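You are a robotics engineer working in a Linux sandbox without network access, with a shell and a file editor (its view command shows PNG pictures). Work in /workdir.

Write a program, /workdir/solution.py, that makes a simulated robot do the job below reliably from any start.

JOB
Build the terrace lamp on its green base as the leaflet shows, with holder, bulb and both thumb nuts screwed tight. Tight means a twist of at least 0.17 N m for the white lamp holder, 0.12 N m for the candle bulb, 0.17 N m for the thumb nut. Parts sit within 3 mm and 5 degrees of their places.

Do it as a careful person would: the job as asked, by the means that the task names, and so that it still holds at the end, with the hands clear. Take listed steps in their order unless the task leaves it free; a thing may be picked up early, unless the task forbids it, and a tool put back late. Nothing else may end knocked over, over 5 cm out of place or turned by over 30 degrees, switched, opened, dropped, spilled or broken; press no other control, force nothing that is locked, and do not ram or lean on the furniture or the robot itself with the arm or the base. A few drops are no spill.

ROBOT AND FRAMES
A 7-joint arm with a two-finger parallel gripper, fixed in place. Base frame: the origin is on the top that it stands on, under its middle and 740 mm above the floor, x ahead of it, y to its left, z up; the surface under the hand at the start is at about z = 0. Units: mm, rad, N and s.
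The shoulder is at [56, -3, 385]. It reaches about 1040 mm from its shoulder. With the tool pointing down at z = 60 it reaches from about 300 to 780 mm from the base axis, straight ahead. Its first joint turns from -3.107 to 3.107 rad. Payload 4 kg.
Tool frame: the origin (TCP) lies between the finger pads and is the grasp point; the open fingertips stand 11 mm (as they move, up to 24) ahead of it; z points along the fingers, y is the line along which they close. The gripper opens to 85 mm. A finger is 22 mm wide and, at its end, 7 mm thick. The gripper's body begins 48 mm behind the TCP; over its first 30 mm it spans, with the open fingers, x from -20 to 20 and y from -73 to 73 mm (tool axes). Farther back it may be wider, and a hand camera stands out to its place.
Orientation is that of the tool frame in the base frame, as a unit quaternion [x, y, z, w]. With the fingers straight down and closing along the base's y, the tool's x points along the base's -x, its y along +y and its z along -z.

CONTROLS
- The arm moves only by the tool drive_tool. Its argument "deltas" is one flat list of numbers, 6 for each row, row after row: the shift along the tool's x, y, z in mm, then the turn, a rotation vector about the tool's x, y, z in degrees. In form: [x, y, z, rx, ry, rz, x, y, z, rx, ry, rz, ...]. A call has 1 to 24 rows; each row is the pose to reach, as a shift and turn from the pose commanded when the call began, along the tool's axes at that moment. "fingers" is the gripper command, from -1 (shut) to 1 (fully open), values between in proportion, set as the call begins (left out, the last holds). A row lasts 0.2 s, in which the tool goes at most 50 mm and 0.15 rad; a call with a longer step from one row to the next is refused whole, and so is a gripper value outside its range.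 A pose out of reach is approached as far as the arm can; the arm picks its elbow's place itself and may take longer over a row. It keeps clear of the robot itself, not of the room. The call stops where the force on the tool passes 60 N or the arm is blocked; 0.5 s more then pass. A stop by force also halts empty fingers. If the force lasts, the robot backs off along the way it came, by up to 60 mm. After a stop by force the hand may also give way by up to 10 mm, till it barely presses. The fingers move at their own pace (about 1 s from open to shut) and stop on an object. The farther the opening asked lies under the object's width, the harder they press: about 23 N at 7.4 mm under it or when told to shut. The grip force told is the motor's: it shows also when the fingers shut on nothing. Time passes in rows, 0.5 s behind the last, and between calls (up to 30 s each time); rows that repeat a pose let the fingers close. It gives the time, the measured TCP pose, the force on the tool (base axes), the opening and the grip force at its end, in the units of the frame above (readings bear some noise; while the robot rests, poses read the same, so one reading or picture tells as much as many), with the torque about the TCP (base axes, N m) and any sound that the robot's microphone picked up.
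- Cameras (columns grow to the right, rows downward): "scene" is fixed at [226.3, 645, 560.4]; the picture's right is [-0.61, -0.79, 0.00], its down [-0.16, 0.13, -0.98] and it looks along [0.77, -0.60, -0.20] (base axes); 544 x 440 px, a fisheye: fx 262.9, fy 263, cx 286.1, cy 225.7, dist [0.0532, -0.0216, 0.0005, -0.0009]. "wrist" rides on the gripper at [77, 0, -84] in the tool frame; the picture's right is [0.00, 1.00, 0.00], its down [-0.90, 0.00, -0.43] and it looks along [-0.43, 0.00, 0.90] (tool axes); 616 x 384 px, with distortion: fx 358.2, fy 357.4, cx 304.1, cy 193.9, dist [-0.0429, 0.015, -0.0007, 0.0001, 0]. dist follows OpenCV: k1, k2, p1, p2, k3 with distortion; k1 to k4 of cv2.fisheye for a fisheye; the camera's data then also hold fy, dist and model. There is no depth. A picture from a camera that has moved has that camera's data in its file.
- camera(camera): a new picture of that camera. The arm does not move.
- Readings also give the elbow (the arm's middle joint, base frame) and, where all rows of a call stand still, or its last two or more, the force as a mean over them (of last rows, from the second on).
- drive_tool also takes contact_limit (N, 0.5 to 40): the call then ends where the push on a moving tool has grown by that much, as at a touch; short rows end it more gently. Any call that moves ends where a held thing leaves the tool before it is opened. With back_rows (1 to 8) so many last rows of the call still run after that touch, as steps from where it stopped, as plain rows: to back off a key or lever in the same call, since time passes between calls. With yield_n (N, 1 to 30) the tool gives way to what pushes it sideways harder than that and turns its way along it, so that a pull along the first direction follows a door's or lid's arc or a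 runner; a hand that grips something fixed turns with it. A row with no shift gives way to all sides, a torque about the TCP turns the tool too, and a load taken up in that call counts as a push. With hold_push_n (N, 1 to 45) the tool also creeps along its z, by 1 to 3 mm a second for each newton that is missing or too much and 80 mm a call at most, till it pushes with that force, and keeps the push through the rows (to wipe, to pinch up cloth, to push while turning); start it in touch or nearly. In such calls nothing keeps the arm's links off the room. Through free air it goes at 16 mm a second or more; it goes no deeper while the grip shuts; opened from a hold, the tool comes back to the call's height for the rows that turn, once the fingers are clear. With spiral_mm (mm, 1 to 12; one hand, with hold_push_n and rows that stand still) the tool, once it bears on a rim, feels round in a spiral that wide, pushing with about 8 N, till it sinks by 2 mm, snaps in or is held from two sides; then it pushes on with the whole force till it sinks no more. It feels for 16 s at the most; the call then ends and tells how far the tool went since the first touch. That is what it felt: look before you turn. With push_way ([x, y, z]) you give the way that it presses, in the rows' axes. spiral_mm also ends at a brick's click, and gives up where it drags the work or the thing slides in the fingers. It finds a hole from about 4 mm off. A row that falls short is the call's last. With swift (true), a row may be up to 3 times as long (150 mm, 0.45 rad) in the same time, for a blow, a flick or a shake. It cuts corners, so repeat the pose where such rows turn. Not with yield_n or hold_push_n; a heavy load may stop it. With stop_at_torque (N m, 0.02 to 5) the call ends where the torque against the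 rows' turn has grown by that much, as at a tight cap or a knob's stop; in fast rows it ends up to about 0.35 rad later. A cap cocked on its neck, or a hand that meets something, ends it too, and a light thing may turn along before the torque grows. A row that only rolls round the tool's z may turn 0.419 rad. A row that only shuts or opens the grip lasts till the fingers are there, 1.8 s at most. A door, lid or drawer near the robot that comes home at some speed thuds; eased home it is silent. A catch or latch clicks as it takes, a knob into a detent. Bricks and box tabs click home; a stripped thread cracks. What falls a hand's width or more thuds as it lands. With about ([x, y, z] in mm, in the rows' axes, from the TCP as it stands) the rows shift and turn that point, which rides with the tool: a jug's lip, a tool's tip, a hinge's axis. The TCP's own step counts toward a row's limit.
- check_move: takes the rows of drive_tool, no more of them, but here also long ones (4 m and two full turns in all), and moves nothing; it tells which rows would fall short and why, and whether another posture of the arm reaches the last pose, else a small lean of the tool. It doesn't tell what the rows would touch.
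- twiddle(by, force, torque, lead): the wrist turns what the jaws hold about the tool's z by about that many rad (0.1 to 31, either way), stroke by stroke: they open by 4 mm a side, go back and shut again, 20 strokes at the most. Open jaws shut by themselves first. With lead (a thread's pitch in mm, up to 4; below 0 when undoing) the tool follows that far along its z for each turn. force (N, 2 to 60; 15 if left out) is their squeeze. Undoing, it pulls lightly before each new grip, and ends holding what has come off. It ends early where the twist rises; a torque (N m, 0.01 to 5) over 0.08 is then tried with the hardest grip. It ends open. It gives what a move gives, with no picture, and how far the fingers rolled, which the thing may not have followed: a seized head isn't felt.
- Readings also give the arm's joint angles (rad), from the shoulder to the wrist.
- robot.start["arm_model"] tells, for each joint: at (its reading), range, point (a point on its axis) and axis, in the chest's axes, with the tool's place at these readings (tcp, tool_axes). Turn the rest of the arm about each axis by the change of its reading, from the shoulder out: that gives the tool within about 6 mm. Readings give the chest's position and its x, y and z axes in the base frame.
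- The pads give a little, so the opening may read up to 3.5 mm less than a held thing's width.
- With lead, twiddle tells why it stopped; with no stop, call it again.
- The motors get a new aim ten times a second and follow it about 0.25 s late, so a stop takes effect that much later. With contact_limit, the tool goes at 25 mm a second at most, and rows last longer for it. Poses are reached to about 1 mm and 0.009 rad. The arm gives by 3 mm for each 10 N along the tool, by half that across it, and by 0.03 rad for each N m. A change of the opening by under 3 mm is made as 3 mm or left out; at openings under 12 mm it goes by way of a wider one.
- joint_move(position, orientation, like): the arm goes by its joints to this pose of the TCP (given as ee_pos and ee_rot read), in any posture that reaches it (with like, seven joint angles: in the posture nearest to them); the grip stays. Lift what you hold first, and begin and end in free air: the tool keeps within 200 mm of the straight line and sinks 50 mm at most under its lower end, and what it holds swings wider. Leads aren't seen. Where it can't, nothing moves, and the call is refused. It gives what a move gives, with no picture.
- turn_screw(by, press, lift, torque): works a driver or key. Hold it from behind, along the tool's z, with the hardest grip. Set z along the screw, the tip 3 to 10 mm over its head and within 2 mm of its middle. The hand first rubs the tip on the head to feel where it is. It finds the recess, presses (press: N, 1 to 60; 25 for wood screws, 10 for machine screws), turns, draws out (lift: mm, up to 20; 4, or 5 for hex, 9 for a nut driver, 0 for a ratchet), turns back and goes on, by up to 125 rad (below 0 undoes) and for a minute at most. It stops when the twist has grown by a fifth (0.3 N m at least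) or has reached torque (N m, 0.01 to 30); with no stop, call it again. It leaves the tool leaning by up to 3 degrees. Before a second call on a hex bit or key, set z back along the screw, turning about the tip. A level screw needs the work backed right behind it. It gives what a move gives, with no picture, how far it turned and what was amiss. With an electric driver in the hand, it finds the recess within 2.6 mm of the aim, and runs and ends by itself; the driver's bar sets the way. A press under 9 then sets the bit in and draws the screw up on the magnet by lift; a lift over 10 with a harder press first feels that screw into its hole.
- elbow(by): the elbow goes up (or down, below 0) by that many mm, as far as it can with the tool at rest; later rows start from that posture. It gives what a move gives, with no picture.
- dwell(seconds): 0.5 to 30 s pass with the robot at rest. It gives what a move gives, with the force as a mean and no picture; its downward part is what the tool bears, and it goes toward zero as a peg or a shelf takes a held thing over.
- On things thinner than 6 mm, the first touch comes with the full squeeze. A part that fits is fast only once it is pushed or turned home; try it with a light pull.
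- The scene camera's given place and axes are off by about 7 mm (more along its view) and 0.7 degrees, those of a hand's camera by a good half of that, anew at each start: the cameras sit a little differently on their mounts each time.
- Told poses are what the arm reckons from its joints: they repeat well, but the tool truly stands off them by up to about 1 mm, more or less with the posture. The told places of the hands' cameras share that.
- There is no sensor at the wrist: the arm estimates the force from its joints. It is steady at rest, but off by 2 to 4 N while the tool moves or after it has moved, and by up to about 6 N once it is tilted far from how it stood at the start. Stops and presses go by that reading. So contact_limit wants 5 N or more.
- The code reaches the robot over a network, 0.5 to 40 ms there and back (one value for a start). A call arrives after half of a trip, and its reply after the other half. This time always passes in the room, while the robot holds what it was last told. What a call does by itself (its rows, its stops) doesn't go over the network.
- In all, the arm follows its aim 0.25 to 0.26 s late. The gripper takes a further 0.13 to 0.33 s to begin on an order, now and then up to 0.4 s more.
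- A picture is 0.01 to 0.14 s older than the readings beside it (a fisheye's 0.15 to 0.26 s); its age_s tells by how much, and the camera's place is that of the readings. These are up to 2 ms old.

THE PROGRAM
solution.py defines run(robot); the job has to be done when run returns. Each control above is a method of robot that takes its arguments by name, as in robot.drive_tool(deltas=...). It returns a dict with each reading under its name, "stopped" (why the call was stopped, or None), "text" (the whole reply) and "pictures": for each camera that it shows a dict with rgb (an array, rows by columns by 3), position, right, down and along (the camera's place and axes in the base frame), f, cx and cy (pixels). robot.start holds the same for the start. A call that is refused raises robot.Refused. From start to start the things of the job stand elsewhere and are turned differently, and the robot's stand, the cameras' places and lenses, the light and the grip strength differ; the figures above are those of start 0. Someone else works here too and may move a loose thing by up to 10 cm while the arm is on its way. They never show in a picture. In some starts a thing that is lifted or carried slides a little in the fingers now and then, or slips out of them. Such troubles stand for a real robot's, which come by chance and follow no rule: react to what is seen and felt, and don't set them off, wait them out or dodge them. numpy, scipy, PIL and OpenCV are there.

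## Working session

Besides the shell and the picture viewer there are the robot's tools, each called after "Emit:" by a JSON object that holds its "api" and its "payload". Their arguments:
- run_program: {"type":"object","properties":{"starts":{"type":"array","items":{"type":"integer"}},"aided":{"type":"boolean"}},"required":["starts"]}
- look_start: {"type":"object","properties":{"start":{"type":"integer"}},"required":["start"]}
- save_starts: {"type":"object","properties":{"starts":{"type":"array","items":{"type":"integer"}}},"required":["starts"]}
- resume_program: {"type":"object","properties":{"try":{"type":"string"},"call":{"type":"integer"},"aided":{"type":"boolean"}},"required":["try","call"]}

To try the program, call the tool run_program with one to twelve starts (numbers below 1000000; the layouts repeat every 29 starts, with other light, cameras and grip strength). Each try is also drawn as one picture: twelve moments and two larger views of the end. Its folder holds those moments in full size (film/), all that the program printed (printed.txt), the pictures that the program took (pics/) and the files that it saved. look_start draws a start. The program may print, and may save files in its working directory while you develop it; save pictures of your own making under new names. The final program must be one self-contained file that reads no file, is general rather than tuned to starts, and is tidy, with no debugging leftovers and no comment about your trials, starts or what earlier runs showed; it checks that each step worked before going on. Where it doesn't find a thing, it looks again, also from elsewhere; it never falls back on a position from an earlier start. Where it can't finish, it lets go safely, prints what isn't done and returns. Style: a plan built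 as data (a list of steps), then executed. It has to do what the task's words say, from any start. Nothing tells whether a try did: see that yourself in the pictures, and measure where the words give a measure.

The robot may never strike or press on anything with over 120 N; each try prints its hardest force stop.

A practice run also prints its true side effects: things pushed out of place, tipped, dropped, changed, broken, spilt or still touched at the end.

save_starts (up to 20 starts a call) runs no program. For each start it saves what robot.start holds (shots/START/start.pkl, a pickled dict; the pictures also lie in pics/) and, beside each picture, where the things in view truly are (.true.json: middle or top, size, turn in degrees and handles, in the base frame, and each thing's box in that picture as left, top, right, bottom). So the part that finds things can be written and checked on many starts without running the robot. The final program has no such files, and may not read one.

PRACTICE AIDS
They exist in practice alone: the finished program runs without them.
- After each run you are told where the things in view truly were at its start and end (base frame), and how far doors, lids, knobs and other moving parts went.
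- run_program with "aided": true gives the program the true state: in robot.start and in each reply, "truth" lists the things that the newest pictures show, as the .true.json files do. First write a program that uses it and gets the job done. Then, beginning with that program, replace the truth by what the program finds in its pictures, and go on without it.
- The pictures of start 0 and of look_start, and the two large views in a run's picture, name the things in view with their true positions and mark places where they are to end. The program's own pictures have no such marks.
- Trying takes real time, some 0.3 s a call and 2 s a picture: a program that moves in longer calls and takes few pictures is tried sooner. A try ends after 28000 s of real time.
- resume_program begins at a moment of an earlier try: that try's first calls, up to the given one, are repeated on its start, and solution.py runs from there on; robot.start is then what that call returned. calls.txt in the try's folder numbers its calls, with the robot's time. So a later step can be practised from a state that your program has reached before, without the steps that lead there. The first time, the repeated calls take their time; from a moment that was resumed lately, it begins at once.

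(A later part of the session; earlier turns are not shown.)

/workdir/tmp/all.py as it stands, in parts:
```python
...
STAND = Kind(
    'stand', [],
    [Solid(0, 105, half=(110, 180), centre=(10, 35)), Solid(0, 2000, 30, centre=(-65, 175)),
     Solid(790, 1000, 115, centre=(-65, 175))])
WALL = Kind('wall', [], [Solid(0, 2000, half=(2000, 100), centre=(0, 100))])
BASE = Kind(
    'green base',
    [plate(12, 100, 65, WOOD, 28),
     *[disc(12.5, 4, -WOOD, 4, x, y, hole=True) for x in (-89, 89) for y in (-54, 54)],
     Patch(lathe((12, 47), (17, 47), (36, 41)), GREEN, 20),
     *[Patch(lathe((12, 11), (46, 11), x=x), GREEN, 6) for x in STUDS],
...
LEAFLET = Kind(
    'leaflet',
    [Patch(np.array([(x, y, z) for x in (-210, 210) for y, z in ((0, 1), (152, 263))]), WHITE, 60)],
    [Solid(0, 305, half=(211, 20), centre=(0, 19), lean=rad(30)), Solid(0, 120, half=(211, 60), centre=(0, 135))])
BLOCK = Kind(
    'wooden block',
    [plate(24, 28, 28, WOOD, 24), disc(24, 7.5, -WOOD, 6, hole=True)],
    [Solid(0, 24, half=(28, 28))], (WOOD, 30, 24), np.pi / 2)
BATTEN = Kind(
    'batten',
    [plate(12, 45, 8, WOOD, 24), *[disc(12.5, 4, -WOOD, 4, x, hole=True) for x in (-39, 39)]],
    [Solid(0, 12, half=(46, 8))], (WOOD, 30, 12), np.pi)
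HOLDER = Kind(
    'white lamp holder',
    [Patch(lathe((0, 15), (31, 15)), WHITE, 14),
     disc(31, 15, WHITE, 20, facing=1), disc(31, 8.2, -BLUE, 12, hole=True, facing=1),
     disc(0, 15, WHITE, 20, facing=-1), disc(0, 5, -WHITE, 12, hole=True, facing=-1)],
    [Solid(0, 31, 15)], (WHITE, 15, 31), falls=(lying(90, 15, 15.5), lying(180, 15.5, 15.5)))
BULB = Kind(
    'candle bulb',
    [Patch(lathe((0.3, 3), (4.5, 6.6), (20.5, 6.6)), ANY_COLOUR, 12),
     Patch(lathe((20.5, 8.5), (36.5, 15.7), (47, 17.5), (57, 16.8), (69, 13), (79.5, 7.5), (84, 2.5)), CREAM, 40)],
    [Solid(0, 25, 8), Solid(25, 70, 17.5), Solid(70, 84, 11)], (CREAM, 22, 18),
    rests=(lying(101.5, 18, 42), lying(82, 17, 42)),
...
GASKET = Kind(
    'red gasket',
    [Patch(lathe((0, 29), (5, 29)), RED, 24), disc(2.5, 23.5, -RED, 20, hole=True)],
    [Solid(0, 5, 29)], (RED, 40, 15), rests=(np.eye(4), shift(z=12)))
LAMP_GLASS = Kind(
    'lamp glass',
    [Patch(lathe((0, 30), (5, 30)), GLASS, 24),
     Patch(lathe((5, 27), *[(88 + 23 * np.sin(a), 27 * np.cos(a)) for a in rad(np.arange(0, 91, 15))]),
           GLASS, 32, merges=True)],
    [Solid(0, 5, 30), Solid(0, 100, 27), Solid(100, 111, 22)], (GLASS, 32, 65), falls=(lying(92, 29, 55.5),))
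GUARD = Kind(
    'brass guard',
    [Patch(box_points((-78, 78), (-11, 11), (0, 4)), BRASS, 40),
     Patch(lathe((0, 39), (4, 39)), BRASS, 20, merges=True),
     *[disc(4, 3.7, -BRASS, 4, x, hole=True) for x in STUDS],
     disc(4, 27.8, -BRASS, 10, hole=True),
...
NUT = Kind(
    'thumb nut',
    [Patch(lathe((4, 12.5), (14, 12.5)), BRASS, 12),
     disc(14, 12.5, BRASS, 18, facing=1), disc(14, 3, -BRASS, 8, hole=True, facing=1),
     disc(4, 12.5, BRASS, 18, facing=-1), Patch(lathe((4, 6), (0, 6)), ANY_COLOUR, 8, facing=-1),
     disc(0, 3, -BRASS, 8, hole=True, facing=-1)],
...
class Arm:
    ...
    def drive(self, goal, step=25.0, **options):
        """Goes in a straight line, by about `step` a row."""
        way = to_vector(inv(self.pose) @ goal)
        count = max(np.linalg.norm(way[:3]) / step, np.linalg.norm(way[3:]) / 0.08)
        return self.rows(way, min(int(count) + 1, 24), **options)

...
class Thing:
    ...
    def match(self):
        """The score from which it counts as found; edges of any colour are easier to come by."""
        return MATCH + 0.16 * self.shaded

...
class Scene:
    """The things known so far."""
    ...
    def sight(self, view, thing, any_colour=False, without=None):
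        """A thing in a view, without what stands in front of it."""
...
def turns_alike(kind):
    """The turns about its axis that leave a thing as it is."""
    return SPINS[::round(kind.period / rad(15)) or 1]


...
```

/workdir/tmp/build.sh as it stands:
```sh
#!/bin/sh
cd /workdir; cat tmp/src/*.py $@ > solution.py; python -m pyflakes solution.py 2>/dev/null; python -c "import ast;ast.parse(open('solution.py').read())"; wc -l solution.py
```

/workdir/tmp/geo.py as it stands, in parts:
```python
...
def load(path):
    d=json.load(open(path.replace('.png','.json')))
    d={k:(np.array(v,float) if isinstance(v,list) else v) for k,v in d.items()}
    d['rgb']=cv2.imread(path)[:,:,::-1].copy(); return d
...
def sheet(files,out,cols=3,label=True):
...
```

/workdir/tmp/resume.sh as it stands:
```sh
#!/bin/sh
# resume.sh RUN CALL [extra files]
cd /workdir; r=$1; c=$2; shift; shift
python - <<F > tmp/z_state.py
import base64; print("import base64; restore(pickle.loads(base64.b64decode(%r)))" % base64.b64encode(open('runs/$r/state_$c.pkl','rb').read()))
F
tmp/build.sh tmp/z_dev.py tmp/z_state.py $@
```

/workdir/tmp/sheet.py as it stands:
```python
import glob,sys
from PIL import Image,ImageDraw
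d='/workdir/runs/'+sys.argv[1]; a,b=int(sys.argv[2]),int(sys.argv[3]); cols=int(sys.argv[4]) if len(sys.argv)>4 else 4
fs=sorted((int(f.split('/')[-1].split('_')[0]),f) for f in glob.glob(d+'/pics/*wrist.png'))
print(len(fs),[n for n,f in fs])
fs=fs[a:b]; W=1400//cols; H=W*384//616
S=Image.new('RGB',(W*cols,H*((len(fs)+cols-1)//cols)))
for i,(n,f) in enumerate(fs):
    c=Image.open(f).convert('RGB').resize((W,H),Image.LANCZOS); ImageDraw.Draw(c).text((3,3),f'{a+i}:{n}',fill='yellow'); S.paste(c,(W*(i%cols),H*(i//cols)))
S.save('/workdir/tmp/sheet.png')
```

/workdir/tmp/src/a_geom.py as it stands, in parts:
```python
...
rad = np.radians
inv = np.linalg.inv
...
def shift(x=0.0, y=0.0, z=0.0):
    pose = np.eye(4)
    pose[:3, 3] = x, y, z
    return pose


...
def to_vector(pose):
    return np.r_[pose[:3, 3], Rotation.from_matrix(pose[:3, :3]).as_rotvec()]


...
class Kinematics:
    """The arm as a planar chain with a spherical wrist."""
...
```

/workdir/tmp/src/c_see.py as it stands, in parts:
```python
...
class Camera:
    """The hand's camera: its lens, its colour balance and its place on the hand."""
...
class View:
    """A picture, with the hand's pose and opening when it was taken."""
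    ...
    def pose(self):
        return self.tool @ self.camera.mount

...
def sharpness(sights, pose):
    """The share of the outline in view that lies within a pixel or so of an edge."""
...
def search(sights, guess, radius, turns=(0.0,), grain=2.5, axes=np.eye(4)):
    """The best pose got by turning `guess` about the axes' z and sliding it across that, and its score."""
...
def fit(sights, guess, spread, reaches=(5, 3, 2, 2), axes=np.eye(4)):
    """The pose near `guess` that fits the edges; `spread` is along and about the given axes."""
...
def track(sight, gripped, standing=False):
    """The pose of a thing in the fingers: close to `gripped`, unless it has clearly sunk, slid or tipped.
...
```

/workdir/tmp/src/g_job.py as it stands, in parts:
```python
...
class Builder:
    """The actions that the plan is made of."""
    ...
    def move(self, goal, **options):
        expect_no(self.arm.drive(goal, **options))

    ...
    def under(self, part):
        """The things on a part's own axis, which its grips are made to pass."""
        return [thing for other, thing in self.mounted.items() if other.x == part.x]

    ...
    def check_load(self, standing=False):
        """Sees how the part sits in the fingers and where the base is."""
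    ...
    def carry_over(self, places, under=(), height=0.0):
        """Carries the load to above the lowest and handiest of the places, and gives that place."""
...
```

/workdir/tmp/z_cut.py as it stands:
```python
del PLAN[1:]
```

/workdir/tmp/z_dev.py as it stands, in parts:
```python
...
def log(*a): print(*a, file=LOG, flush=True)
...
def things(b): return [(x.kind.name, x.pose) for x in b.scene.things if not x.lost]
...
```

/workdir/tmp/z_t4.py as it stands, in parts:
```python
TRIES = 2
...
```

View /workdir/tmp/sheet.png

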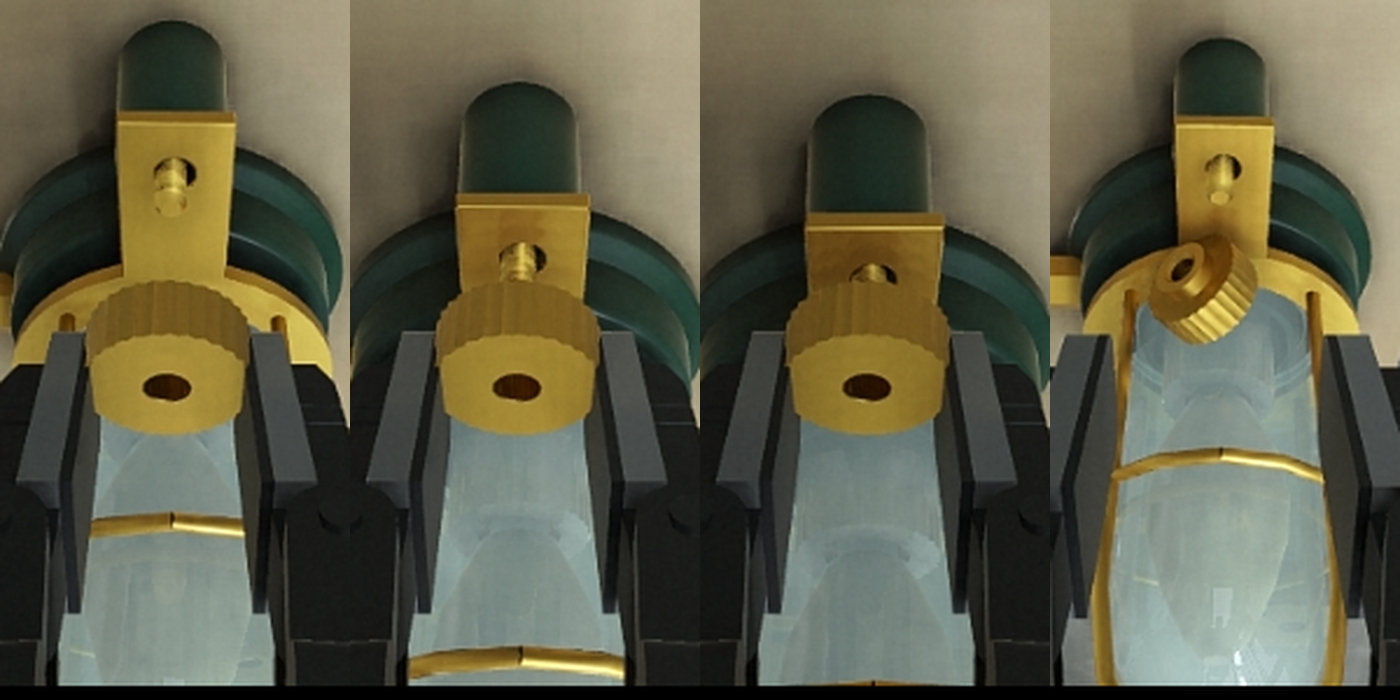

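Emit:
{"api": "run_program", "payload": {"starts": [444], "aided": true}}

```text
start 444: the program ran to its end; ended at 656 s after 279 calls; force stops 0; side effects: none; picture: runs/078_start444/film.png
truly, at the start (base frame, mm): red gasket middle [170.0, 260.0, 15.0], turned 0.0 degrees; lamp glass middle [146.0, 588.0, 56.0], turned -174.0 degrees; brass guard middle [304.0, 722.0, 64.0], turned 1.0 degrees; white lamp holder middle [254.0, 248.0, 16.0], turned 13.0 degrees; candle bulb middle [317.0, 102.0, 18.0], turned -131.0 degrees; thumb nut middle [416.0, 408.0, 7.0], turned 25.0 degrees; thumb nut middle [240.0, 612.0, 7.0], turned -18.0 degrees
truly, at the end (base frame, mm): red gasket middle [230.0, 440.0, 39.0], turned -13.0 degrees; lamp glass middle [230.0, 440.0, 97.0], turned -174.0 degrees; brass guard middle [344.0, 801.0, 64.0], turned 2.0 degrees; white lamp holder middle [230.0, 440.0, 52.0], turned 50.0 degrees; candle bulb middle [230.0, 440.0, 92.0], turned -76.0 degrees; thumb nut middle [416.0, 408.0, 7.0], turned 25.0 degrees; thumb nut middle [240.0, 612.0, 7.0], turned -18.0 degrees; leaflet middle [-23.0, 523.0, 133.0], turned 95.0 degrees
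Could not put the guard over the glass and the studs: the brass guard is not where it was.
Not done: put the guard over the glass and the studs; set the first thumb nut on its stud; screw the first thumb nut tight; set the second thumb nut on its stud; screw the second thumb nut tight; take the hand away
```

```bash
cd /workdir && sed -n '/set the first thumb/,$p' runs/078_start444/log.txt | cut -c1-170 | head -70; grep TROUBLE runs/078_start444/log.txt
```

```text
   TROUBLE the fingers missed the brass guard c269 p63 w0.0 ['mount', 'take', 'lift', 'shut']
   TROUBLE the brass guard is not where it was c277 p64 w39.9 ['take', 'lift', 'reach', 'watch']
```

```bash
cd /workdir && ls runs/078_start444/state_*; cat > tmp/off1.py <<'E'
import pickle, sys, types, numpy as np, time, glob, json
from PIL import Image
src=''.join(open(f).read() for f in sorted(glob.glob('/workdir/tmp/src/*.py')))
m=types.ModuleType('m'); sys.modules['m']=m; exec(src, m.__dict__); globals().update({k:v for k,v in m.__dict__.items() if k[:2]!='__'})
np.set_printoptions(precision=1, suppress=True, linewidth=200)
KN={k.name:k for k in (STAND,WALL,BASE,LEAFLET,BLOCK,BATTEN,HOLDER,BULB,GASKET,LAMP_GLASS,GUARD,NUT)}
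def vec(p): return to_vector(p) * [1, 1, 1, 57.3, 57.3, 57.3]
def state(f):
    S=pickle.load(open(f,'rb')); cam=Camera.__new__(Camera); vars(cam).update(S['camera'])
    sc=Scene(); sc.things[:]=[Thing(KN[n],*r) for n,*r in S['things']]
    kin=Kinematics.__new__(Kinematics); vars(kin).update(S['kin'])
    return S,cam,sc,kin
def view(cam,d,n,w):
    p=json.load(open(f'{d}/pics/{n:03d}_wrist.json')); p['rgb']=np.asarray(Image.open(f'{d}/pics/{n:03d}_wrist.png').convert('RGB'))
    return View(cam,p,w)
E
cat > tmp/n444.py <<'E'
exec(open('/workdir/tmp/off1.py').read())
S,cam,sc,kin=state(sorted(glob.glob('/workdir/runs/078_start444/state_*.pkl'),key=lambda f:int(f.split('_')[-1][:-4]))[-2])
d='/workdir/runs/077_start444'; base=sc.things[1]; sb=S['surveyed']
g=[t for t in sc.things if t.kind is GUARD][0]; g.pose=sb@shift(z=46); g.lost=False
nuts=[t for t in sc.things if t.kind is NUT]; print([t.pose[:3,3] for t in nuts], vec(sb))
for nut,pics in ((nuts[0] if nuts[0].pose[0,3]>300 else nuts[1],(347,357,361,365,369,372,376)),(nuts[1] if nuts[0].pose[0,3]>300 else nuts[0],(595,600,604,608,612))):
  gripped=None
  for n in pics:
    v=view(cam,d,n,24.9)
    if gripped is None:
        p=track(sc.sight(v,nut,True),nut.pose,True); gripped=inv(v.tool)@p
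    nut.pose=v.tool@gripped
    s=sc.sight(v,nut,True); p=track(s,v.tool@gripped); nut.pose=p
    bs=sc.sight(v,base); bp=fit([bs], sb, [1, 1, 0.01, 1e-4, 1e-4, 0.004], (4, 3, 2, 2))
    bf=fit([bs], bp, [3, 3, 3, 0.01, 0.01, 0.01], (4, 3, 2, 2))
    print(n,'in hand',(inv(v.tool)@p-gripped)[:3,3],'sh %.2f'%sharpness([s],p),'rel base',vec(inv(bp)@p)[:5],'base',vec(inv(sb)@bp),'sh %.2f'%sharpness([bs],bp),'free',vec(inv(sb)@bf),'sh %.2f'%sharpness([bs],bf), 'nut@free',vec(inv(bf)@p)[:3])
E
OMP_NUM_THREADS=1 python tmp/n444.py
```

```text
runs/078_start444/state_161.pkl
runs/078_start444/state_179.pkl
runs/078_start444/state_219.pkl
runs/078_start444/state_259.pkl
runs/078_start444/state_273.pkl
runs/078_start444/state_34.pkl
runs/078_start444/state_68.pkl
runs/078_start444/state_84.pkl
[array([240.2, 613. ,   0. ]), array([416.6, 408.4,   0. ])] [229.8 440.7   0.1   0.   -0.   90. ]
347 in hand [ 0.1 -0.2  0.2] sh 0.40 rel base [ -31.3 -187.4   -0.2    0.2   -0.1] base [ 0.  0.  0. -0. -0.  0.] sh 0.00 free [ 0.  0.  0. -0. -0.  0.] sh 0.00 nut@free [ -31.3 -187.4   -0.2]
357 in hand [-1.2 -0.9 -1.3] sh 0.67 rel base [-67.5   0.3 150.5   0.4   0.5] base [ 0.4 -0.6 -0.  -0.  -0.   0. ] sh 0.92 free [ 0.5 -0.6  0.2  0.  -0.   0. ] sh 0.93 nut@free [-67.6   0.3 150.3]
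361 in hand [-1.3 -0.9 -1.2] sh 0.67 rel base [-65.1   0.   85.    0.8   0.3] base [ 0.2 -0.5 -0.  -0.   0.   0. ] sh 0.89 free [ 0.3 -0.5  0.2  0.   0.  -0. ] sh 0.90 nut@free [-65.2   0.1  84.8]
365 in hand [-1.2 -0.9 -1.2] sh 0.63 rel base [-66.2  -0.3  64.4   0.6   0.8] base [ 0.2 -0.4  0.  -0.   0.   0. ] sh 0.86 free [ 0.2 -0.4  0.2  0.   0.   0. ] sh 0.87 nut@free [-66.3  -0.2  64.1]
369 in hand [-0.8 -1.  -1.6] sh 0.65 rel base [-66.1  -0.1  59.    0.8   0.5] base [ 0.1 -0.6  0.  -0.   0.   0. ] sh 0.88 free [ 0.1 -0.6  0.1  0.   0.   0. ] sh 0.88 nut@free [-66.1  -0.   58.9]
372 in hand [-0.8 -1.  -1.5] sh 0.61 rel base [-65.9  -0.3  64.7   0.8   0.5] base [ 0.2 -0.5  0.  -0.   0.  -0. ] sh 0.86 free [ 0.3 -0.5  0.1  0.   0.  -0. ] sh 0.87 nut@free [-66.   -0.2  64.5]
376 in hand [-0.8 -0.9 -1.5] sh 0.64 rel base [-66.   -0.1  57.6   0.3   0.4] base [ 0.4 -0.5 -0.  -0.  -0.   0. ] sh 0.85 free [ 0.5 -0.6  0.1  0.1  0.  -0. ] sh 0.86 nut@free [-66.1  -0.   57.5]
595 in hand [-0.1  0.1 -0.1] sh 0.69 rel base [172.4 -11.3   0.   -0.4  -0.2] base [-0.6 -0.2  0.   0.  -0.  -0. ] sh 0.48 free [-0.3 -0.7  0.3 -0.   0.  -0. ] sh 0.60 nut@free [172.1 -10.6  -0.2]
600 in hand [ 0.6 -0.   0.4] sh 0.64 rel base [ 65.8   0.5 149.4  -0.9   0.6] base [-0.6 -0.5  0.  -0.  -0.  -0. ] sh 0.83 free [-0.5 -0.5  0.5 -0.   0.  -0. ] sh 0.86 nut@free [ 65.6   0.4 149. ]
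604 in hand [ 0.6 -0.   0.4] sh 0.62 rel base [65.1  0.8 85.5  0.3  0.4] base [-0.3 -0.3  0.  -0.  -0.  -0. ] sh 0.78 free [-0.1 -0.2  0.5 -0.   0.  -0. ] sh 0.81 nut@free [65.   0.8 85.1]
608 in hand [0.6 0.  0.4] sh 0.59 rel base [65.9  0.4 63.3  1.   0.3] base [-0.3 -0.3  0.  -0.  -0.  -0. ] sh 0.79 free [-0.3 -0.3  0.3 -0.   0.  -0.1] sh 0.82 nut@free [65.7  0.4 63.1]
612 in hand [ 0.6 -0.   0.4] sh 0.60 rel base [65.4  0.7 57.9  0.1 -0.1] base [-0.2 -0.3  0.  -0.  -0.  -0. ] sh 0.77 free [-0.1 -0.3  0.3  0.   0.  -0. ] sh 0.81 nut@free [65.3  0.7 57.6]
```

```bash
cd /workdir && cat > tmp/nuth.py <<'E'
import glob,re,numpy as np,sys
rows=[]
for f in sorted(glob.glob('/workdir/runs/0[4-9]*/log.txt')):
    L=open(f).read().split('\n'); step=''; 
    try: T={int(l.split()[0]):float(l.split()[1]) for l in open(f[:-7]+'calls.txt')}
    except Exception: T={}
    for i,l in enumerate(L):
        if l.startswith('=='): step=l
        m=re.match(r'\s+load p\d+ c(\d+) w([\d.]+) \[(.*?)\] \[(.*?)\] at \[(.*?)\] ([\d.]+) err \[(.*?)\]',l)
        if m and 'thumb nut on' in step:
            at=np.array(m[5].split(),float); err=np.array(m[7].split(),float); hand=np.array(m[4].split(),float)
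            if 50<at[2]<62 and abs(abs(at[0])-66)<6:
                r=re.search(r'row (\d+)',L[i-1]); c=int(m[1])
                nxt=L[i+1].strip()[:7]; 
                ok='AGAIN' if nxt.startswith('load') else ('ok' if not any('TROUBLE' in x for x in L[i+1:i+8] if 'not seen' in x) else 'BAD')
                rows.append((at[2],at[2]-err[2],int(r[1]) if r else 0,round(T.get(c-2,0)-T.get(c-3,0),1),ok,f[14:26],at[:2],err[:2],hand))
rows.sort(key=lambda r:r[0])
print(len(rows))
print(np.histogram([r[0] for r in rows if r[4]=='ok'],np.arange(54,61,0.5)))
for r in rows:
    if r[0]>57.3 or r[4]!='ok': print('%.1f true %.1f row %d dur %s'%r[:4],*r[4:])
print(np.histogram([r[2] for r in rows if r[4]=='ok'],np.arange(0,20)))
print([r[3] for r in rows if r[4]=='ok'][-40:])
E
python tmp/nuth.py
```

```text
136
(array([ 0,  0,  0,  3, 20, 70, 34,  2,  0,  4,  0,  0,  0]), array([54. , 54.5, 55. , 55.5, 56. , 56.5, 57. , 57.5, 58. , 58.5, 59. ,
       59.5, 60. , 60.5]))
57.4 true 55.6 row 14 dur 3.6 ok 044_start23/ [66.3 -0.2] [ 0.  -0.2] [-0.2 -0.  -0.2]
57.4 true 55.9 row 13 dur 3.2 ok 044_start24/ [-65.4   0.5] [ 0.3 -0.1] [ 0.3 -0.   0. ]
57.4 true 56.1 row 13 dur 3.2 ok 051_start221 [-67.   -0.1] [0.7 0.8] [ 1.1 -0.1  0.8]
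57.4 true 56.4 row 0 dur 3.1 ok 051_start293 [65.8  0.3] [-1.2  0.4] [0.1 0.1 0.1]
57.4 true 56.2 row 8 dur 2.0 ok 058_start317 [66.8  0.3] [-0.4  1.2] [ 0.8 -0.   0.7]
57.4 true 56.0 row 13 dur 3.2 ok 064_start324 [65.5 -0.4] [-1.1  1.3] [-0.7  0.1 -0.6]
57.7 true 56.4 row 12 dur 2.9 ok 064_start328 [-65.4   0.3] [-1.1  1.5] [ 0.  -0.1 -0.3]
57.9 true 57.7 row 10 dur 2.5 ok 044_start19/ [65.  -0.7] [ 1.5 -0.3] [0.2 0.  0.2]
58.4 true 58.6 row 12 dur 3.0 AGAIN 050_start209 [-66.6   0.1] [1. 3.] [0.7 0.1 0.6]
58.5 true 57.6 row 13 dur 3.0 AGAIN 048_start208 [-66.2  -0.7] [-0.8  0.6] [0.1 0.  0.1]
58.5 true 58.2 row 9 dur 2.4 ok 052_start299 [-65.7   0.1] [0.7 0.2] [0.1 0.  0.1]
58.5 true 58.2 row 9 dur 2.3 ok 058_start320 [66.   0.2] [-2.1  0.3] [0.1 0.1 0.1]
58.6 true 55.9 row 10 dur 2.5 ok 047_start21/ [65.2  0.3] [ 1. -0.] [ 0.2 -0.   0.1]
58.6 true 58.3 row 9 dur 2.3 ok 051_start293 [-65.9   0. ] [-0.8 -0.2] [ 0.  -0.   0.1]
59.3 true 58.6 row 9 dur 2.3 AGAIN 044_start23/ [65.8  0.1] [-0.6 -1. ] [ 0.1  0.  -0. ]
(array([19,  0,  0,  0,  0,  0,  0,  0,  1,  4, 10,  6, 14, 37, 39,  2,  1,
        0,  0]), array([ 0,  1,  2,  3,  4,  5,  6,  7,  8,  9, 10, 11, 12, 13, 14, 15, 16,
       17, 18, 19]))
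[3.1, 3.1, 3.2, 3.0, 3.3, 3.1, 3.3, 3.0, 2.6, 3.3, 3.4, 3.0, 3.4, 2.6, 3.2, 3.4, 3.1, 2.9, 3.6, 3.1, 3.1, 2.4, 2.5, 3.1, 0.8, 3.1, 2.5, 2.8, 3.6, 3.2, 3.2, 3.1, 2.0, 3.2, 2.9, 2.5, 2.4, 2.3, 2.5, 2.3]
```

```bash
cd /workdir && awk '$4=="camera"{n++; printf "%d:%s ", n, $1}' runs/077_start446/calls.txt | cut -c200-700; echo; sed -n '168,186p;206,222p' runs/077_start446/calls.txt | tr '\n' ';'; python tmp/sheet.py 077_start446 37 67 5 > /dev/null
```

```text
44 35:152 36:158 37:163 38:170 39:173 40:178 41:187 42:191 43:196 44:201 45:207 46:210 47:215 48:224 49:228 50:233 51:238 52:244 53:247 54:252 55:261 56:265 57:270 58:275 59:281 60:284 61:289 62:299 63:303 64:308 65:313 66:320 67:323 68:328 69:335 70:339 71:343 72:347 73:352 74:355 75:360 76:369 77:373 78:376 79:379 80:386 81:389 82:394 83:403 84:407 85:411 86:415 87:419 88:423 89:431 90:434 91:439 92:446 93:450 94:454 95:458 96:462 97:466 98:471 99:474 100:479 101:487 102:491 103:494 104:497 105

168 468.4 s drive_tool;169 469.4 s dwell;170 469.4 s camera;171 470.9 s drive_tool;172 471.9 s dwell;173 471.9 s camera;174 472.9 s drive_tool;175 475.3 s drive_tool;176 476.4 s drive_tool;177 477.4 s dwell;178 477.5 s camera;179 478.7 s drive_tool;180 479.0 s drive_tool;181 480.1 s dwell;182 481.6 s drive_tool;183 483.6 s drive_tool;184 492.1 s dwell;185 497.5 s joint_move;186 498.6 s dwell;206 547.5 s dwell;207 547.5 s camera;208 548.9 s drive_tool;209 549.9 s dwell;210 550.0 s camera;211 551.0 s drive_tool;212 553.3 s drive_tool;213 554.7 s drive_tool;214 555.7 s dwell;215 555.8 s camera;216 557.0 s drive_tool;217 558.5 s drive_tool;218 559.6 s dwell;219 560.3 s drive_tool;220 562.4 s drive_tool;221 571.0 s dwell;222 576.4 s joint_move;
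```

View /workdir/tmp/sheet.png

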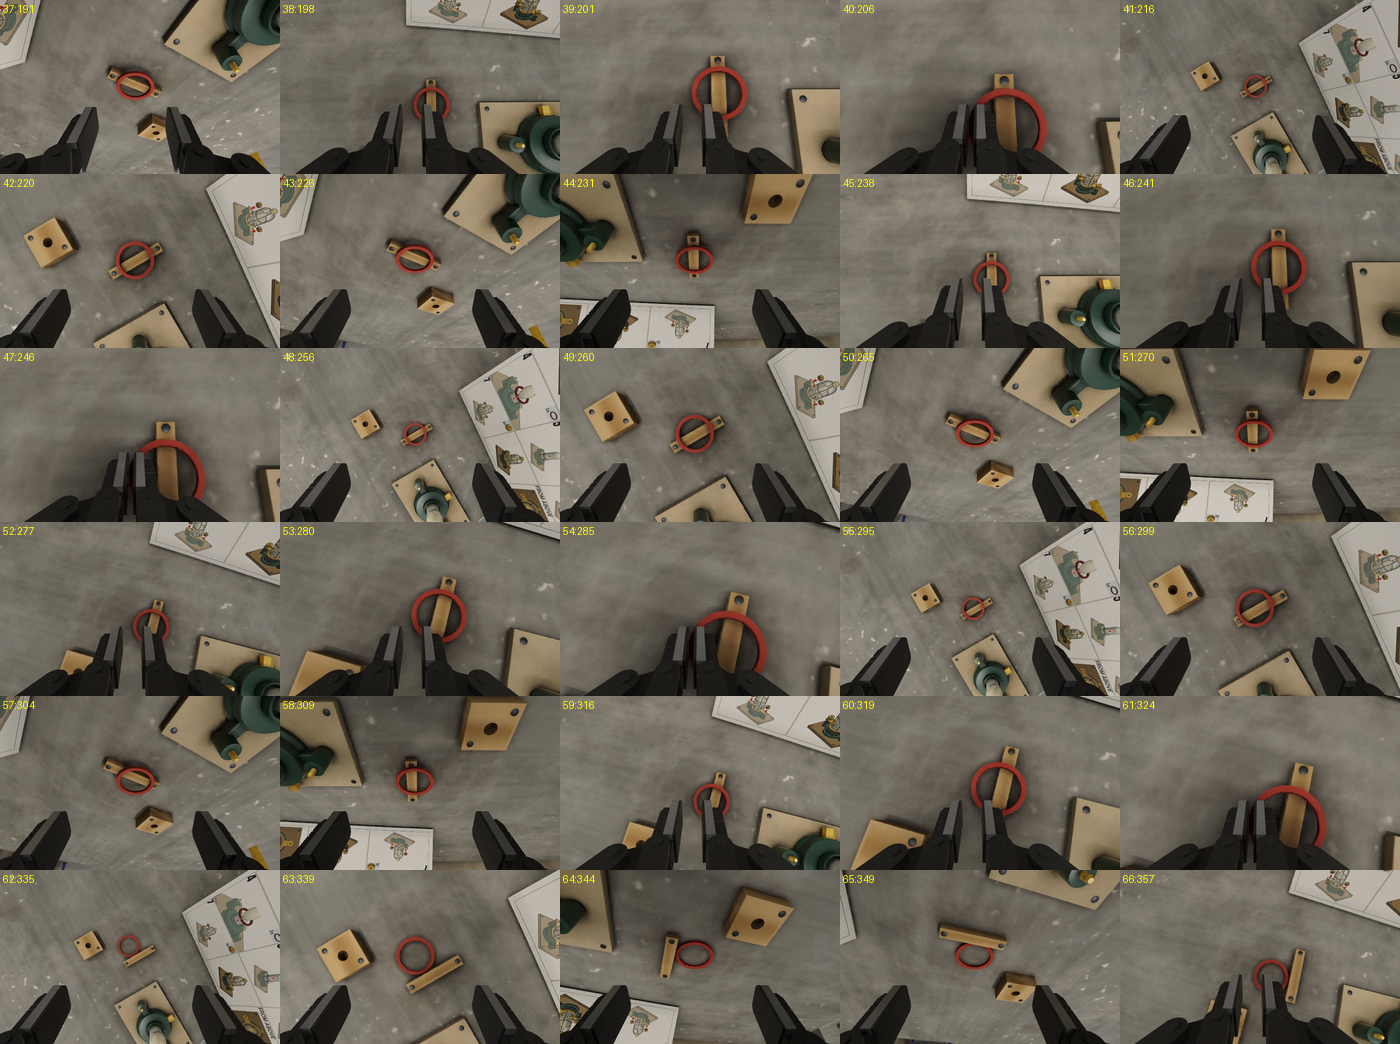

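```bash
cd /workdir && cat > tmp/falls2.py <<'E'
import glob,sys
from PIL import Image,ImageDraw
ims=[]
for d in sorted(d for p in sys.argv[1:] for d in glob.glob('/workdir/runs/'+p+'*')):
    C=[l.split() for l in open(d+'/calls.txt')]
    fs=sorted((int(f.split('/')[-1].split('_')[0]),f) for f in glob.glob(d+'/pics/*wrist.png'))
    for i,(a,b,c) in enumerate(zip(C,C[1:],C[2:])):
        if b[3]=='dwell' and a[3]=='drive_tool' and 8.3<float(b[1])-float(a[1])<8.8 and c[3]!='camera':
            print(d[14:],b[0],' '.join('%s%.1f'%(y[3][:2],float(y[1])-float(x[1])) for x,y in zip(C[i-11:i+1],C[i-10:i+2])))
            k=sum(x[3]=='camera' for x in C[:i])
            if fs: ims.append((d[-3:]+':'+b[0],[fs[j][1] for j in (k,k+1)]))
if ims:
    W=233;H=145; S=Image.new('RGB',(W*6,H*((len(ims)+2)//3)))
    for i,(t,F) in enumerate(ims):
        for j,f in enumerate(F):
            c=Image.open(f).convert('RGB').resize((W,H),Image.LANCZOS); ImageDraw.Draw(c).text((3,3),t,fill='yellow'); S.paste(c,(W*(2*(i%3)+j),H*(i//3)))
    S.save('/workdir/tmp/sheet.png')
E
python tmp/falls2.py 066 077; grep -h -B3 "left the tool\|slipped out" runs/0{4,5,6}*/log.txt 2>/dev/null | grep -c TROUBLE; for f in runs/0{44,45,46,47,48,49,50,51,58,64}*/log.txt; do if ! grep -q DROP $f; then grep -H "left the tool\|slipped out" $f | grep TROUBLE | cut -c6-170; fi; done
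```

```text
066_start412 496 ca0.0 dr1.0 dr2.1 dr1.3 dw1.0 ca0.0 dr1.1 dr1.3 dw1.0 dr0.9 dr1.9 dw8.5
066_start412 534 dw1.0 ca0.0 dr1.2 dr1.7 jo1.9 jo2.7 jo2.8 jo3.0 dw1.1 dr0.7 dr1.9 dw8.5
066_start414 110 dw1.0 ca0.0 dr1.0 dr2.2 dr2.1 dw1.0 ca0.0 dr1.2 dw1.1 dr1.4 dr2.0 dw8.5
066_start414 382 ca0.0 dr0.9 dr2.1 dr1.3 dw1.0 ca0.0 dr1.2 dr1.9 dw1.0 dr0.7 dr1.9 dw8.5
077_start439 204 dr2.3 dr1.2 dw1.0 ca0.1 dr1.2 dr1.6 jo1.5 jo6.0 dw1.1 dr0.7 dr1.9 dw8.6
077_start442 249 ca0.0 dr1.2 dr2.3 dr1.9 dw1.0 ca0.0 dr1.3 dr1.6 dw1.0 dr0.7 dr2.1 dw8.6
077_start446 184 ca0.0 dr1.0 dr2.4 dr1.1 dw1.0 ca0.1 dr1.2 dr0.3 dw1.1 dr1.5 dr2.0 dw8.5
077_start446 221 ca0.1 dr1.0 dr2.3 dr1.4 dw1.0 ca0.1 dr1.2 dr1.5 dw1.1 dr0.7 dr2.1 dw8.6
077_start446 258 ca0.0 dr1.0 dr2.4 dr1.3 dw1.0 ca0.0 dr1.3 dr1.4 dw1.0 dr0.9 dr2.2 dw8.5
077_start446 296 dr1.0 dr2.3 dr1.3 dw1.1 ca0.0 dr1.2 dr1.7 jo0.8 dw1.0 dr0.8 dr1.9 dw8.5
077_start446 366 ca0.0 dr1.2 dr2.4 dr1.8 dw1.0 ca0.1 dr1.2 dr1.8 dw1.0 dr0.8 dr1.9 dw8.5
077_start446 484 dw1.0 ca0.0 dr1.0 dr2.4 dr1.3 dw1.0 ca0.1 dr1.3 dw1.0 dr1.7 dr1.9 dw8.6
077_start447 226 ca0.0 dr1.0 dr2.3 dr1.3 dw1.1 ca0.0 dr1.1 dr1.4 dw1.0 dr0.7 dr1.9 dw8.6
077_start447 361 ca0.0 dr1.0 dr2.3 dr2.0 dw1.0 ca0.0 dr1.2 dr1.8 dw1.0 dr0.7 dr1.9 dw8.5
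077_start447 435 dr1.2 dr1.7 jo2.1 jo2.7 jo2.7 jo3.7 jo2.7 jo2.2 dw1.1 dr0.7 dr2.1 dw8.5
077_start447 772 dw1.0 ca0.0 dr1.0 dr2.3 dr1.3 dw1.0 ca0.0 dr1.2 dw1.0 dr1.5 dr1.9 dw8.5
79
047_start27/log.txt:   TROUBLE stopped in row 3: the held thing left the tool; the commanded pose is now the measured one c295 p73 ['take', 'lift', 'move', 'expect_n
048_start209/log.txt:   TROUBLE the held thing left the tool; the commanded pose is now the measured one c297 p73 ['lay_down', 'carry_over', 'travel', 'expect_no']
048_start220/log.txt:   TROUBLE stopped in row 4: the held thing left the tool; the commanded pose is now the measured one c49 p14 ['lift', 'rise', 'move', 'expect_n
048_start221/log.txt:   TROUBLE stopped in row 3: the held thing left the tool; the commanded pose is now the measured one c13023 p2855 ['take', 'lift', 'move', 'exp
048_start221/log.txt:   TROUBLE the held thing left the tool; the commanded pose is now the measured one c13044 p2859 ['lower', 'carry_over', 'travel', 'expect_no']
048_start231/log.txt:   TROUBLE stopped in row 3: the held thing left the tool; the commanded pose is now the measured one c47 p14 ['take', 'lift', 'move', 'expect_n
050_start209/log.txt:   TROUBLE stopped in row 5: the held thing left the tool; the commanded pose is now the measured one c167 p41 ['lift', 'rise', 'move', 'expect_
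050_start210/log.txt:   TROUBLE stopped in row 6: the held thing left the tool; the commanded pose is now the measured one c110 p27 ['lift', 'rise', 'move', 'expect_
050_start220/log.txt:   TROUBLE the red gasket has slipped out c170 p41 ['mount', 'lower', 'carry_over', 'check_load']
051_start210/log.txt:   TROUBLE stopped in row 3: the held thing left the tool; the commanded pose is now the measured one c204 p48 ['take', 'lift', 'move', 'expect_
051_start210/log.txt:   TROUBLE stopped in row 3: the held thing left the tool; the commanded pose is now the measured one c303 p71 ['take', 'lift', 'move', 'expect_
051_start220/log.txt:   TROUBLE stopped in row 3: the held thing left the tool; the commanded pose is now the measured one c48 p14 ['take', 'lift', 'move', 'expect_n
051_start220/log.txt:   TROUBLE stopped in row 5: the held thing left the tool; the commanded pose is now the measured one c195 p47 ['lift', 'rise', 'move', 'expect_
051_start220/log.txt:   TROUBLE stopped in row 4: the held thing left the tool; the commanded pose is now the measured one c369 p89 ['lift', 'rise', 'move', 'expect_
051_start220/log.txt:   TROUBLE the held thing left the tool; the commanded pose is now the measured one c486 p115 ['lower', 'carry_over', 'travel', 'expect_no']
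051_start225/log.txt:   TROUBLE stopped in row 5: the held thing left the tool; the commanded pose is now the measured one c498 p76 ['lift', 'rise', 'move', 'expect_
051_start225/log.txt:   TROUBLE stopped in row 3: the held thing left the tool; the commanded pose is now the measured one c538 p84 ['take', 'lay_down', 'move', 'exp
051_start292/log.txt:   TROUBLE stopped in row 1: the held thing left the tool; the commanded pose is now the measured one c516 p84 ['lift', 'rise', 'move', 'expect_
058_start310/log.txt:   TROUBLE stopped in row 3: the held thing left the tool; the commande c48 p14 w0.0 ['take', 'lift', 'move', 'expect_no']
058_start310/log.txt:   TROUBLE the held thing left the tool; the commanded pose is now the  c260 p61 w0.0 ['lower', 'carry_over', 'travel', 'expect_no']
058_start310/log.txt:   TROUBLE stopped in row 4: the held thing left the tool; the commande c333 p75 w14.8 ['lift', 'rise', 'move', 'expect_no']
058_start318/log.txt:   TROUBLE stopped in row 6: the held thing left the tool; the commande c312 p73 w0.0 ['lift', 'rise', 'move', 'expect_no']
064_start329/log.txt:   TROUBLE stopped in row 4: the held thing left the tool; the commande c104 p27 w0.0 ['lift', 'rise', 'move', 'expect_no']
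064_start329/log.txt:   TROUBLE stopped in row 1: the held thing left the tool; the commande c202 p47 w0.0 ['lift', 'rise', 'move', 'expect_no']
064_start330/log.txt:   TROUBLE stopped in row 4: the held thing left the tool; the commande c211 p46 w0.0 ['lift', 'rise', 'move', 'expect_no']
```

View /workdir/tmp/sheet.png

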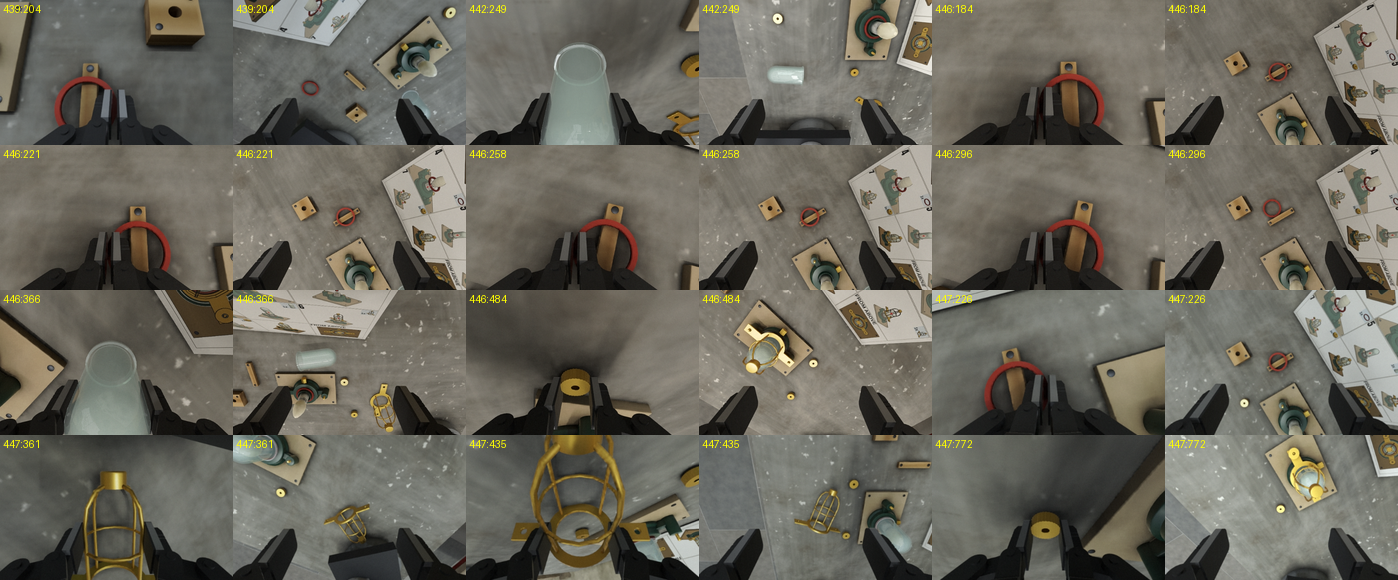

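```bash
cd /workdir && cat > tmp/z_t5.py <<'E'

def lower(self, part):
    place = self.place(part, part.release)
    spin = inv(place) @ self.carry_over(place @ turns_alike(part.kind), self.under(part), part.looks[0] - part.release)
    def tool_at(h, miss=(0, 0)): return shift(*miss) @ self.place(part, h) @ spin @ inv(self.load.pose)
    for h in (85, 64): self.move(tool_at(h), step=8); self.check_load()
    for r in (0, 0.8, 1.3, 1.8, 2.6):
        for a in rad([10, 100, 190, 280]) + r:
            miss = r * np.array([np.cos(a), np.sin(a)])
            self.move(tool_at(64, miss), step=4)
            s = self.arm.drive(tool_at(53.5, miss), step=0.8, contact_limit=6)
            log('MISS', miss); self.check_load()
            if self.load.thing.pose[2, 3] > 57.5 or r == 0:
                z0 = self.arm.pose[2, 3]; t0 = self.arm.robot.last['t']
                self.arm.rows(np.zeros(6), 3, hold_push_n=8, spiral_mm=3, push_way=(-self.arm.pose[2, :3]).tolist())
                log('SPIRAL dz %.1f dt %.1f' % (self.arm.pose[2, 3] - z0, self.arm.robot.last['t'] - t0), self.arm.robot.last['text'][:330].replace('\n', ' | ')); self.check_load()
            self.move(shift(z=8) @ self.arm.pose, step=4); self.check_load()
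    self.move(tool_at(64)); self.arm.drive(tool_at(53.5), step=0.8, contact_limit=6)
Builder.lower = lower; TRIES = 1
E
tmp/resume.sh 069_start413 512 tmp/z_cut.py tmp/z_t5.py
```

```text
1793 solution.py
```

Emit:
{"api": "resume_program", "payload": {"try": "069_start413", "call": 512, "aided": true}}

```text
start 413: the program ran to its end; ended at 1145 s after 155 calls; force stops 0; side effects: none; picture: runs/079_start413/film.png
truly, at the start (base frame, mm): red gasket middle [640.0, -230.0, 15.0], turned 90.0 degrees; lamp glass middle [313.0, -8.0, 56.0], turned 57.0 degrees; brass guard middle [163.0, -229.0, 64.0], turned 55.0 degrees; white lamp holder middle [620.0, -92.0, 16.0], turned -176.0 degrees; candle bulb middle [780.0, -150.0, 18.0], turned 79.0 degrees; thumb nut middle [479.0, 88.0, 7.0], turned -162.0 degrees; thumb nut middle [317.0, -140.0, 7.0], turned 26.0 degrees
truly, at the end (base frame, mm): red gasket middle [461.0, -170.0, 39.0], turned 60.0 degrees; lamp glass middle [460.0, -170.0, 97.0], turned 42.0 degrees; brass guard middle [459.0, -169.0, 110.0], turned -180.0 degrees; white lamp holder middle [460.0, -170.0, 52.0], turned 175.0 degrees; candle bulb middle [460.0, -170.0, 92.0], turned -5.0 degrees; thumb nut middle [394.0, -170.0, 63.0], turned 53.0 degrees; thumb nut middle [526.0, -170.0, 57.0], turned 69.0 degrees; leaflet middle [552.0, -378.0, 133.0], turned 178.0 degrees
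Could not set the second thumb nut on its stud: the thumb nut has slipped out.
Not done: set the second thumb nut on its stud
```

```bash
cd /workdir && grep -A1 "MISS\|SPIRAL" runs/079_start413/log.txt | grep -v '^--' | sed 's/   load p[0-9]* c[0-9]* //' | cut -c1-260; tail -3 runs/079_start413/log.txt
```

```text
MISS [0. 0.]
w24.9 [ 0.  -0.5 -0. ] [ 0.2 -0.   0.1] at [65.8  0.  56.7] 0.3 err [-0.1  0.3  0.7] tilt 0
SPIRAL dz -0.5 dt 10.7 t: 957.1 | ee_pos: [393.3, -170.9, 86.1] | ee_rot: [-0.263, 0.95, 0.05, 0.159] | force: [-0.8, 0.1, 1.2] | mean force: [-1.05, -1.16, 7.23] | moment: [0.23, -0.01, 0.08] | width: 24.9 | grasp_force: 35.8 | joint angles: [-0.958, 0.792, -
w24.9 [ 0.  -0.8 -0. ] [-0. -0. -0.] at [65.7  0.2 56.5] 0.7 err [-0.1  0.2 -0.5] tilt 1
MISS [-0.  0.]
w24.9 [-0.1 -0.9  0. ] [0. 0. 0.] at [65.9  0.1 56.6] 0.5 err [-0.2  0.4  0.7] tilt 0
SPIRAL dz -1.8 dt 17.5 t: 983.6 | ee_pos: [393.6, -170.1, 84.6] | ee_rot: [-0.226, 0.96, 0.044, 0.159] | force: [0.0, 0.1, 4.7] | mean force: [-0.38, -0.77, 6.52] | moment: [0.03, -0.15, 0.1] | width: 24.9 | grasp_force: 36.0 | joint angles: [-1.025, 0.817, -0
w24.9 [-0.  -0.5  0. ] [-0.6  0.  -0.5] at [65.1 -0.5 55.8] 0.7 err [ 0.6  0.8 -0.1] tilt 0
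MISS [-0. -0.]
w24.4 [ 0.1 -0.5 -0. ] [-0.8 -0.  -0.6] at [65.5 -0.2 56.3] 0.2 err [0.2 0.9 0.3] tilt 0
SPIRAL dz -1.0 dt 12.1 t: 1004.3 | ee_pos: [392.8, -170.6, 84.2] | ee_rot: [-0.224, 0.96, 0.045, 0.164] | force: [-1.2, -1.2, -0.1] | mean force: [0.68, -0.97, 6.64] | moment: [0.31, -0.15, 0.11] | width: 23.2 | grasp_force: 35.4 | joint angles: [-1.052, 0.827
w23.2 [ 0.  -0.4 -0. ] [-0.9 -0.  -0.7] at [65.3 -0.1 56.1] 0.7 err [ 0.4  0.5 -0.9] tilt 1
MISS [ 0. -0.]
w23.2 [ 0.  -0.3 -0. ] [-1.  -0.  -0.8] at [65.3 -0.3 56. ] 0.2 err [ 0.4  0.9 -0. ] tilt 0
SPIRAL dz -0.3 dt 7.1 t: 1019.8 | ee_pos: [392.8, -170.2, 84.3] | ee_rot: [-0.246, 0.954, 0.04, 0.166] | force: [1.6, 0.3, 0.5] | mean force: [-0.19, -0.03, 7.79] | moment: [0.07, 0.14, -0.06] | width: 23.2 | grasp_force: 35.3 | joint angles: [-1.084, 0.841, -
w23.2 [ 0.  -0.5 -0. ] [-1.3 -0.  -1. ] at [65.1 -0.3 56.2] 0.5 err [0.7 0.9 0.2] tilt 0
MISS [0.4 0.7]
w23.2 [-0.  -0.3  0. ] [-0.9  0.  -0.7] at [65.9 -0.  56.6] 0.2 err [-0.   0.5  0.6] tilt 0
MISS [-0.7  0.4]
w23.2 [ 0.  -0.6 -0. ] [-0.7 -0.  -0.5] at [66.6 -1.2 58.7] 0.1 err [0.1 0.9 0.8] tilt 0
SPIRAL dz -1.1 dt 6.9 t: 1041.4 | ee_pos: [391.4, -171.0, 86.7] | ee_rot: [-0.261, 0.95, 0.047, 0.166] | force: [-0.9, 1.2, -1.5] | mean force: [0.24, -2.06, 7.19] | moment: [-0.08, -0.21, -0.06] | width: 23.2 | grasp_force: 35.6 | joint angles: [-1.004, 0.801
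w23.2 [ 0.  -0.5  0. ] [-0.2  0.  -0.1] at [67.   0.7 57.5] 0.6 err [-1.3 -0.3  0.5] tilt 1
MISS [-0.4 -0.7]
w23.2 [ 0.1 -0.4 -0. ] [-0.1 -0.  -0. ] at [66.8  0.5 57.4] 0.3 err [-0.9 -0.1  1.4] tilt 0
MISS [ 0.7 -0.4]
w23.2 [ 0.2 -0.4 -0.1] [ 0.6 -0.   0.5] at [66.6  0.4 57.3] 0.3 err [-0.9  0.1  1.3] tilt 0
MISS [0.1 1.3]
w23.2 [ 0.  -0.6 -0. ] [ 0.5 -0.   2.1] at [65.7 -0.1 56.5] 0.2 err [0.1 0.4 0.5] tilt 0
MISS [-1.3  0.1]
w23.2 [ 0.1 -0.6 -0.1] [ 1.  -0.1  3.1] at [66.3  0.  57.8] 0.2 err [-0.9  0.5  0.8] tilt 0
SPIRAL dz -0.8 dt 17.5 t: 1087.3 | ee_pos: [393.1, -170.0, 90.0] | ee_rot: [-0.254, 0.952, 0.054, 0.16] | force: [1.0, -1.9, 9.0] | mean force: [-0.16, -1.33, 6.76] | moment: [0.09, 0.29, -0.01] | width: 23.2 | grasp_force: 35.7 | joint angles: [-0.892, 0.768,
w23.2 [ 0.2 -0.4 -0.1] [ 1.3 -0.1  3.6] at [65.9 -0.6 56.6] 1.0 err [-0.3 -0.1  0.6] tilt 0
MISS [-0.1 -1.3]
w23.2 [ 0.2 -0.5 -0.1] [ 1.4 -0.1  4.1] at [66.1  0.1 56.9] 0.3 err [-0.3  0.3  1. ] tilt 0
MISS [ 1.3 -0.1]
w23.2 [-0.  -0.6  0. ] [ 1.7 -0.   5.1] at [65.7 -0.2 56.5] 0.3 err [0.  0.8 0.5] tilt 0
MISS [-0.7  1.7]
w23.2 [ 0.  -0.6 -0. ] [ 2.  -0.1  5.9] at [66.   0.1 56.8] 0.2 err [-0.2  0.5  0.9] tilt 0
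MISS [-1.7 -0.7]
w23.2 [ 0.1 -0.5 -0. ] [ 2.6 -0.   7. ] at [66.   0.2 56.8] 0.1 err [-0.2  0.4  0.8] tilt 0
MISS [ 0.7 -1.7]
   TROUBLE the thumb nut has slipped out c147 p41 w0.0 ['mount', 'lower', 'check_load']
   [145] drive_tool stop: stopped in row 9: the force on the tool changed by as much as was aske   [0.0, -4.4, 3.9] 
MISS [ 0.7 -1.7]
   TROUBLE the thumb nut has slipped out c147 p41 w0.0 ['mount', 'lower', 'check_load']
```

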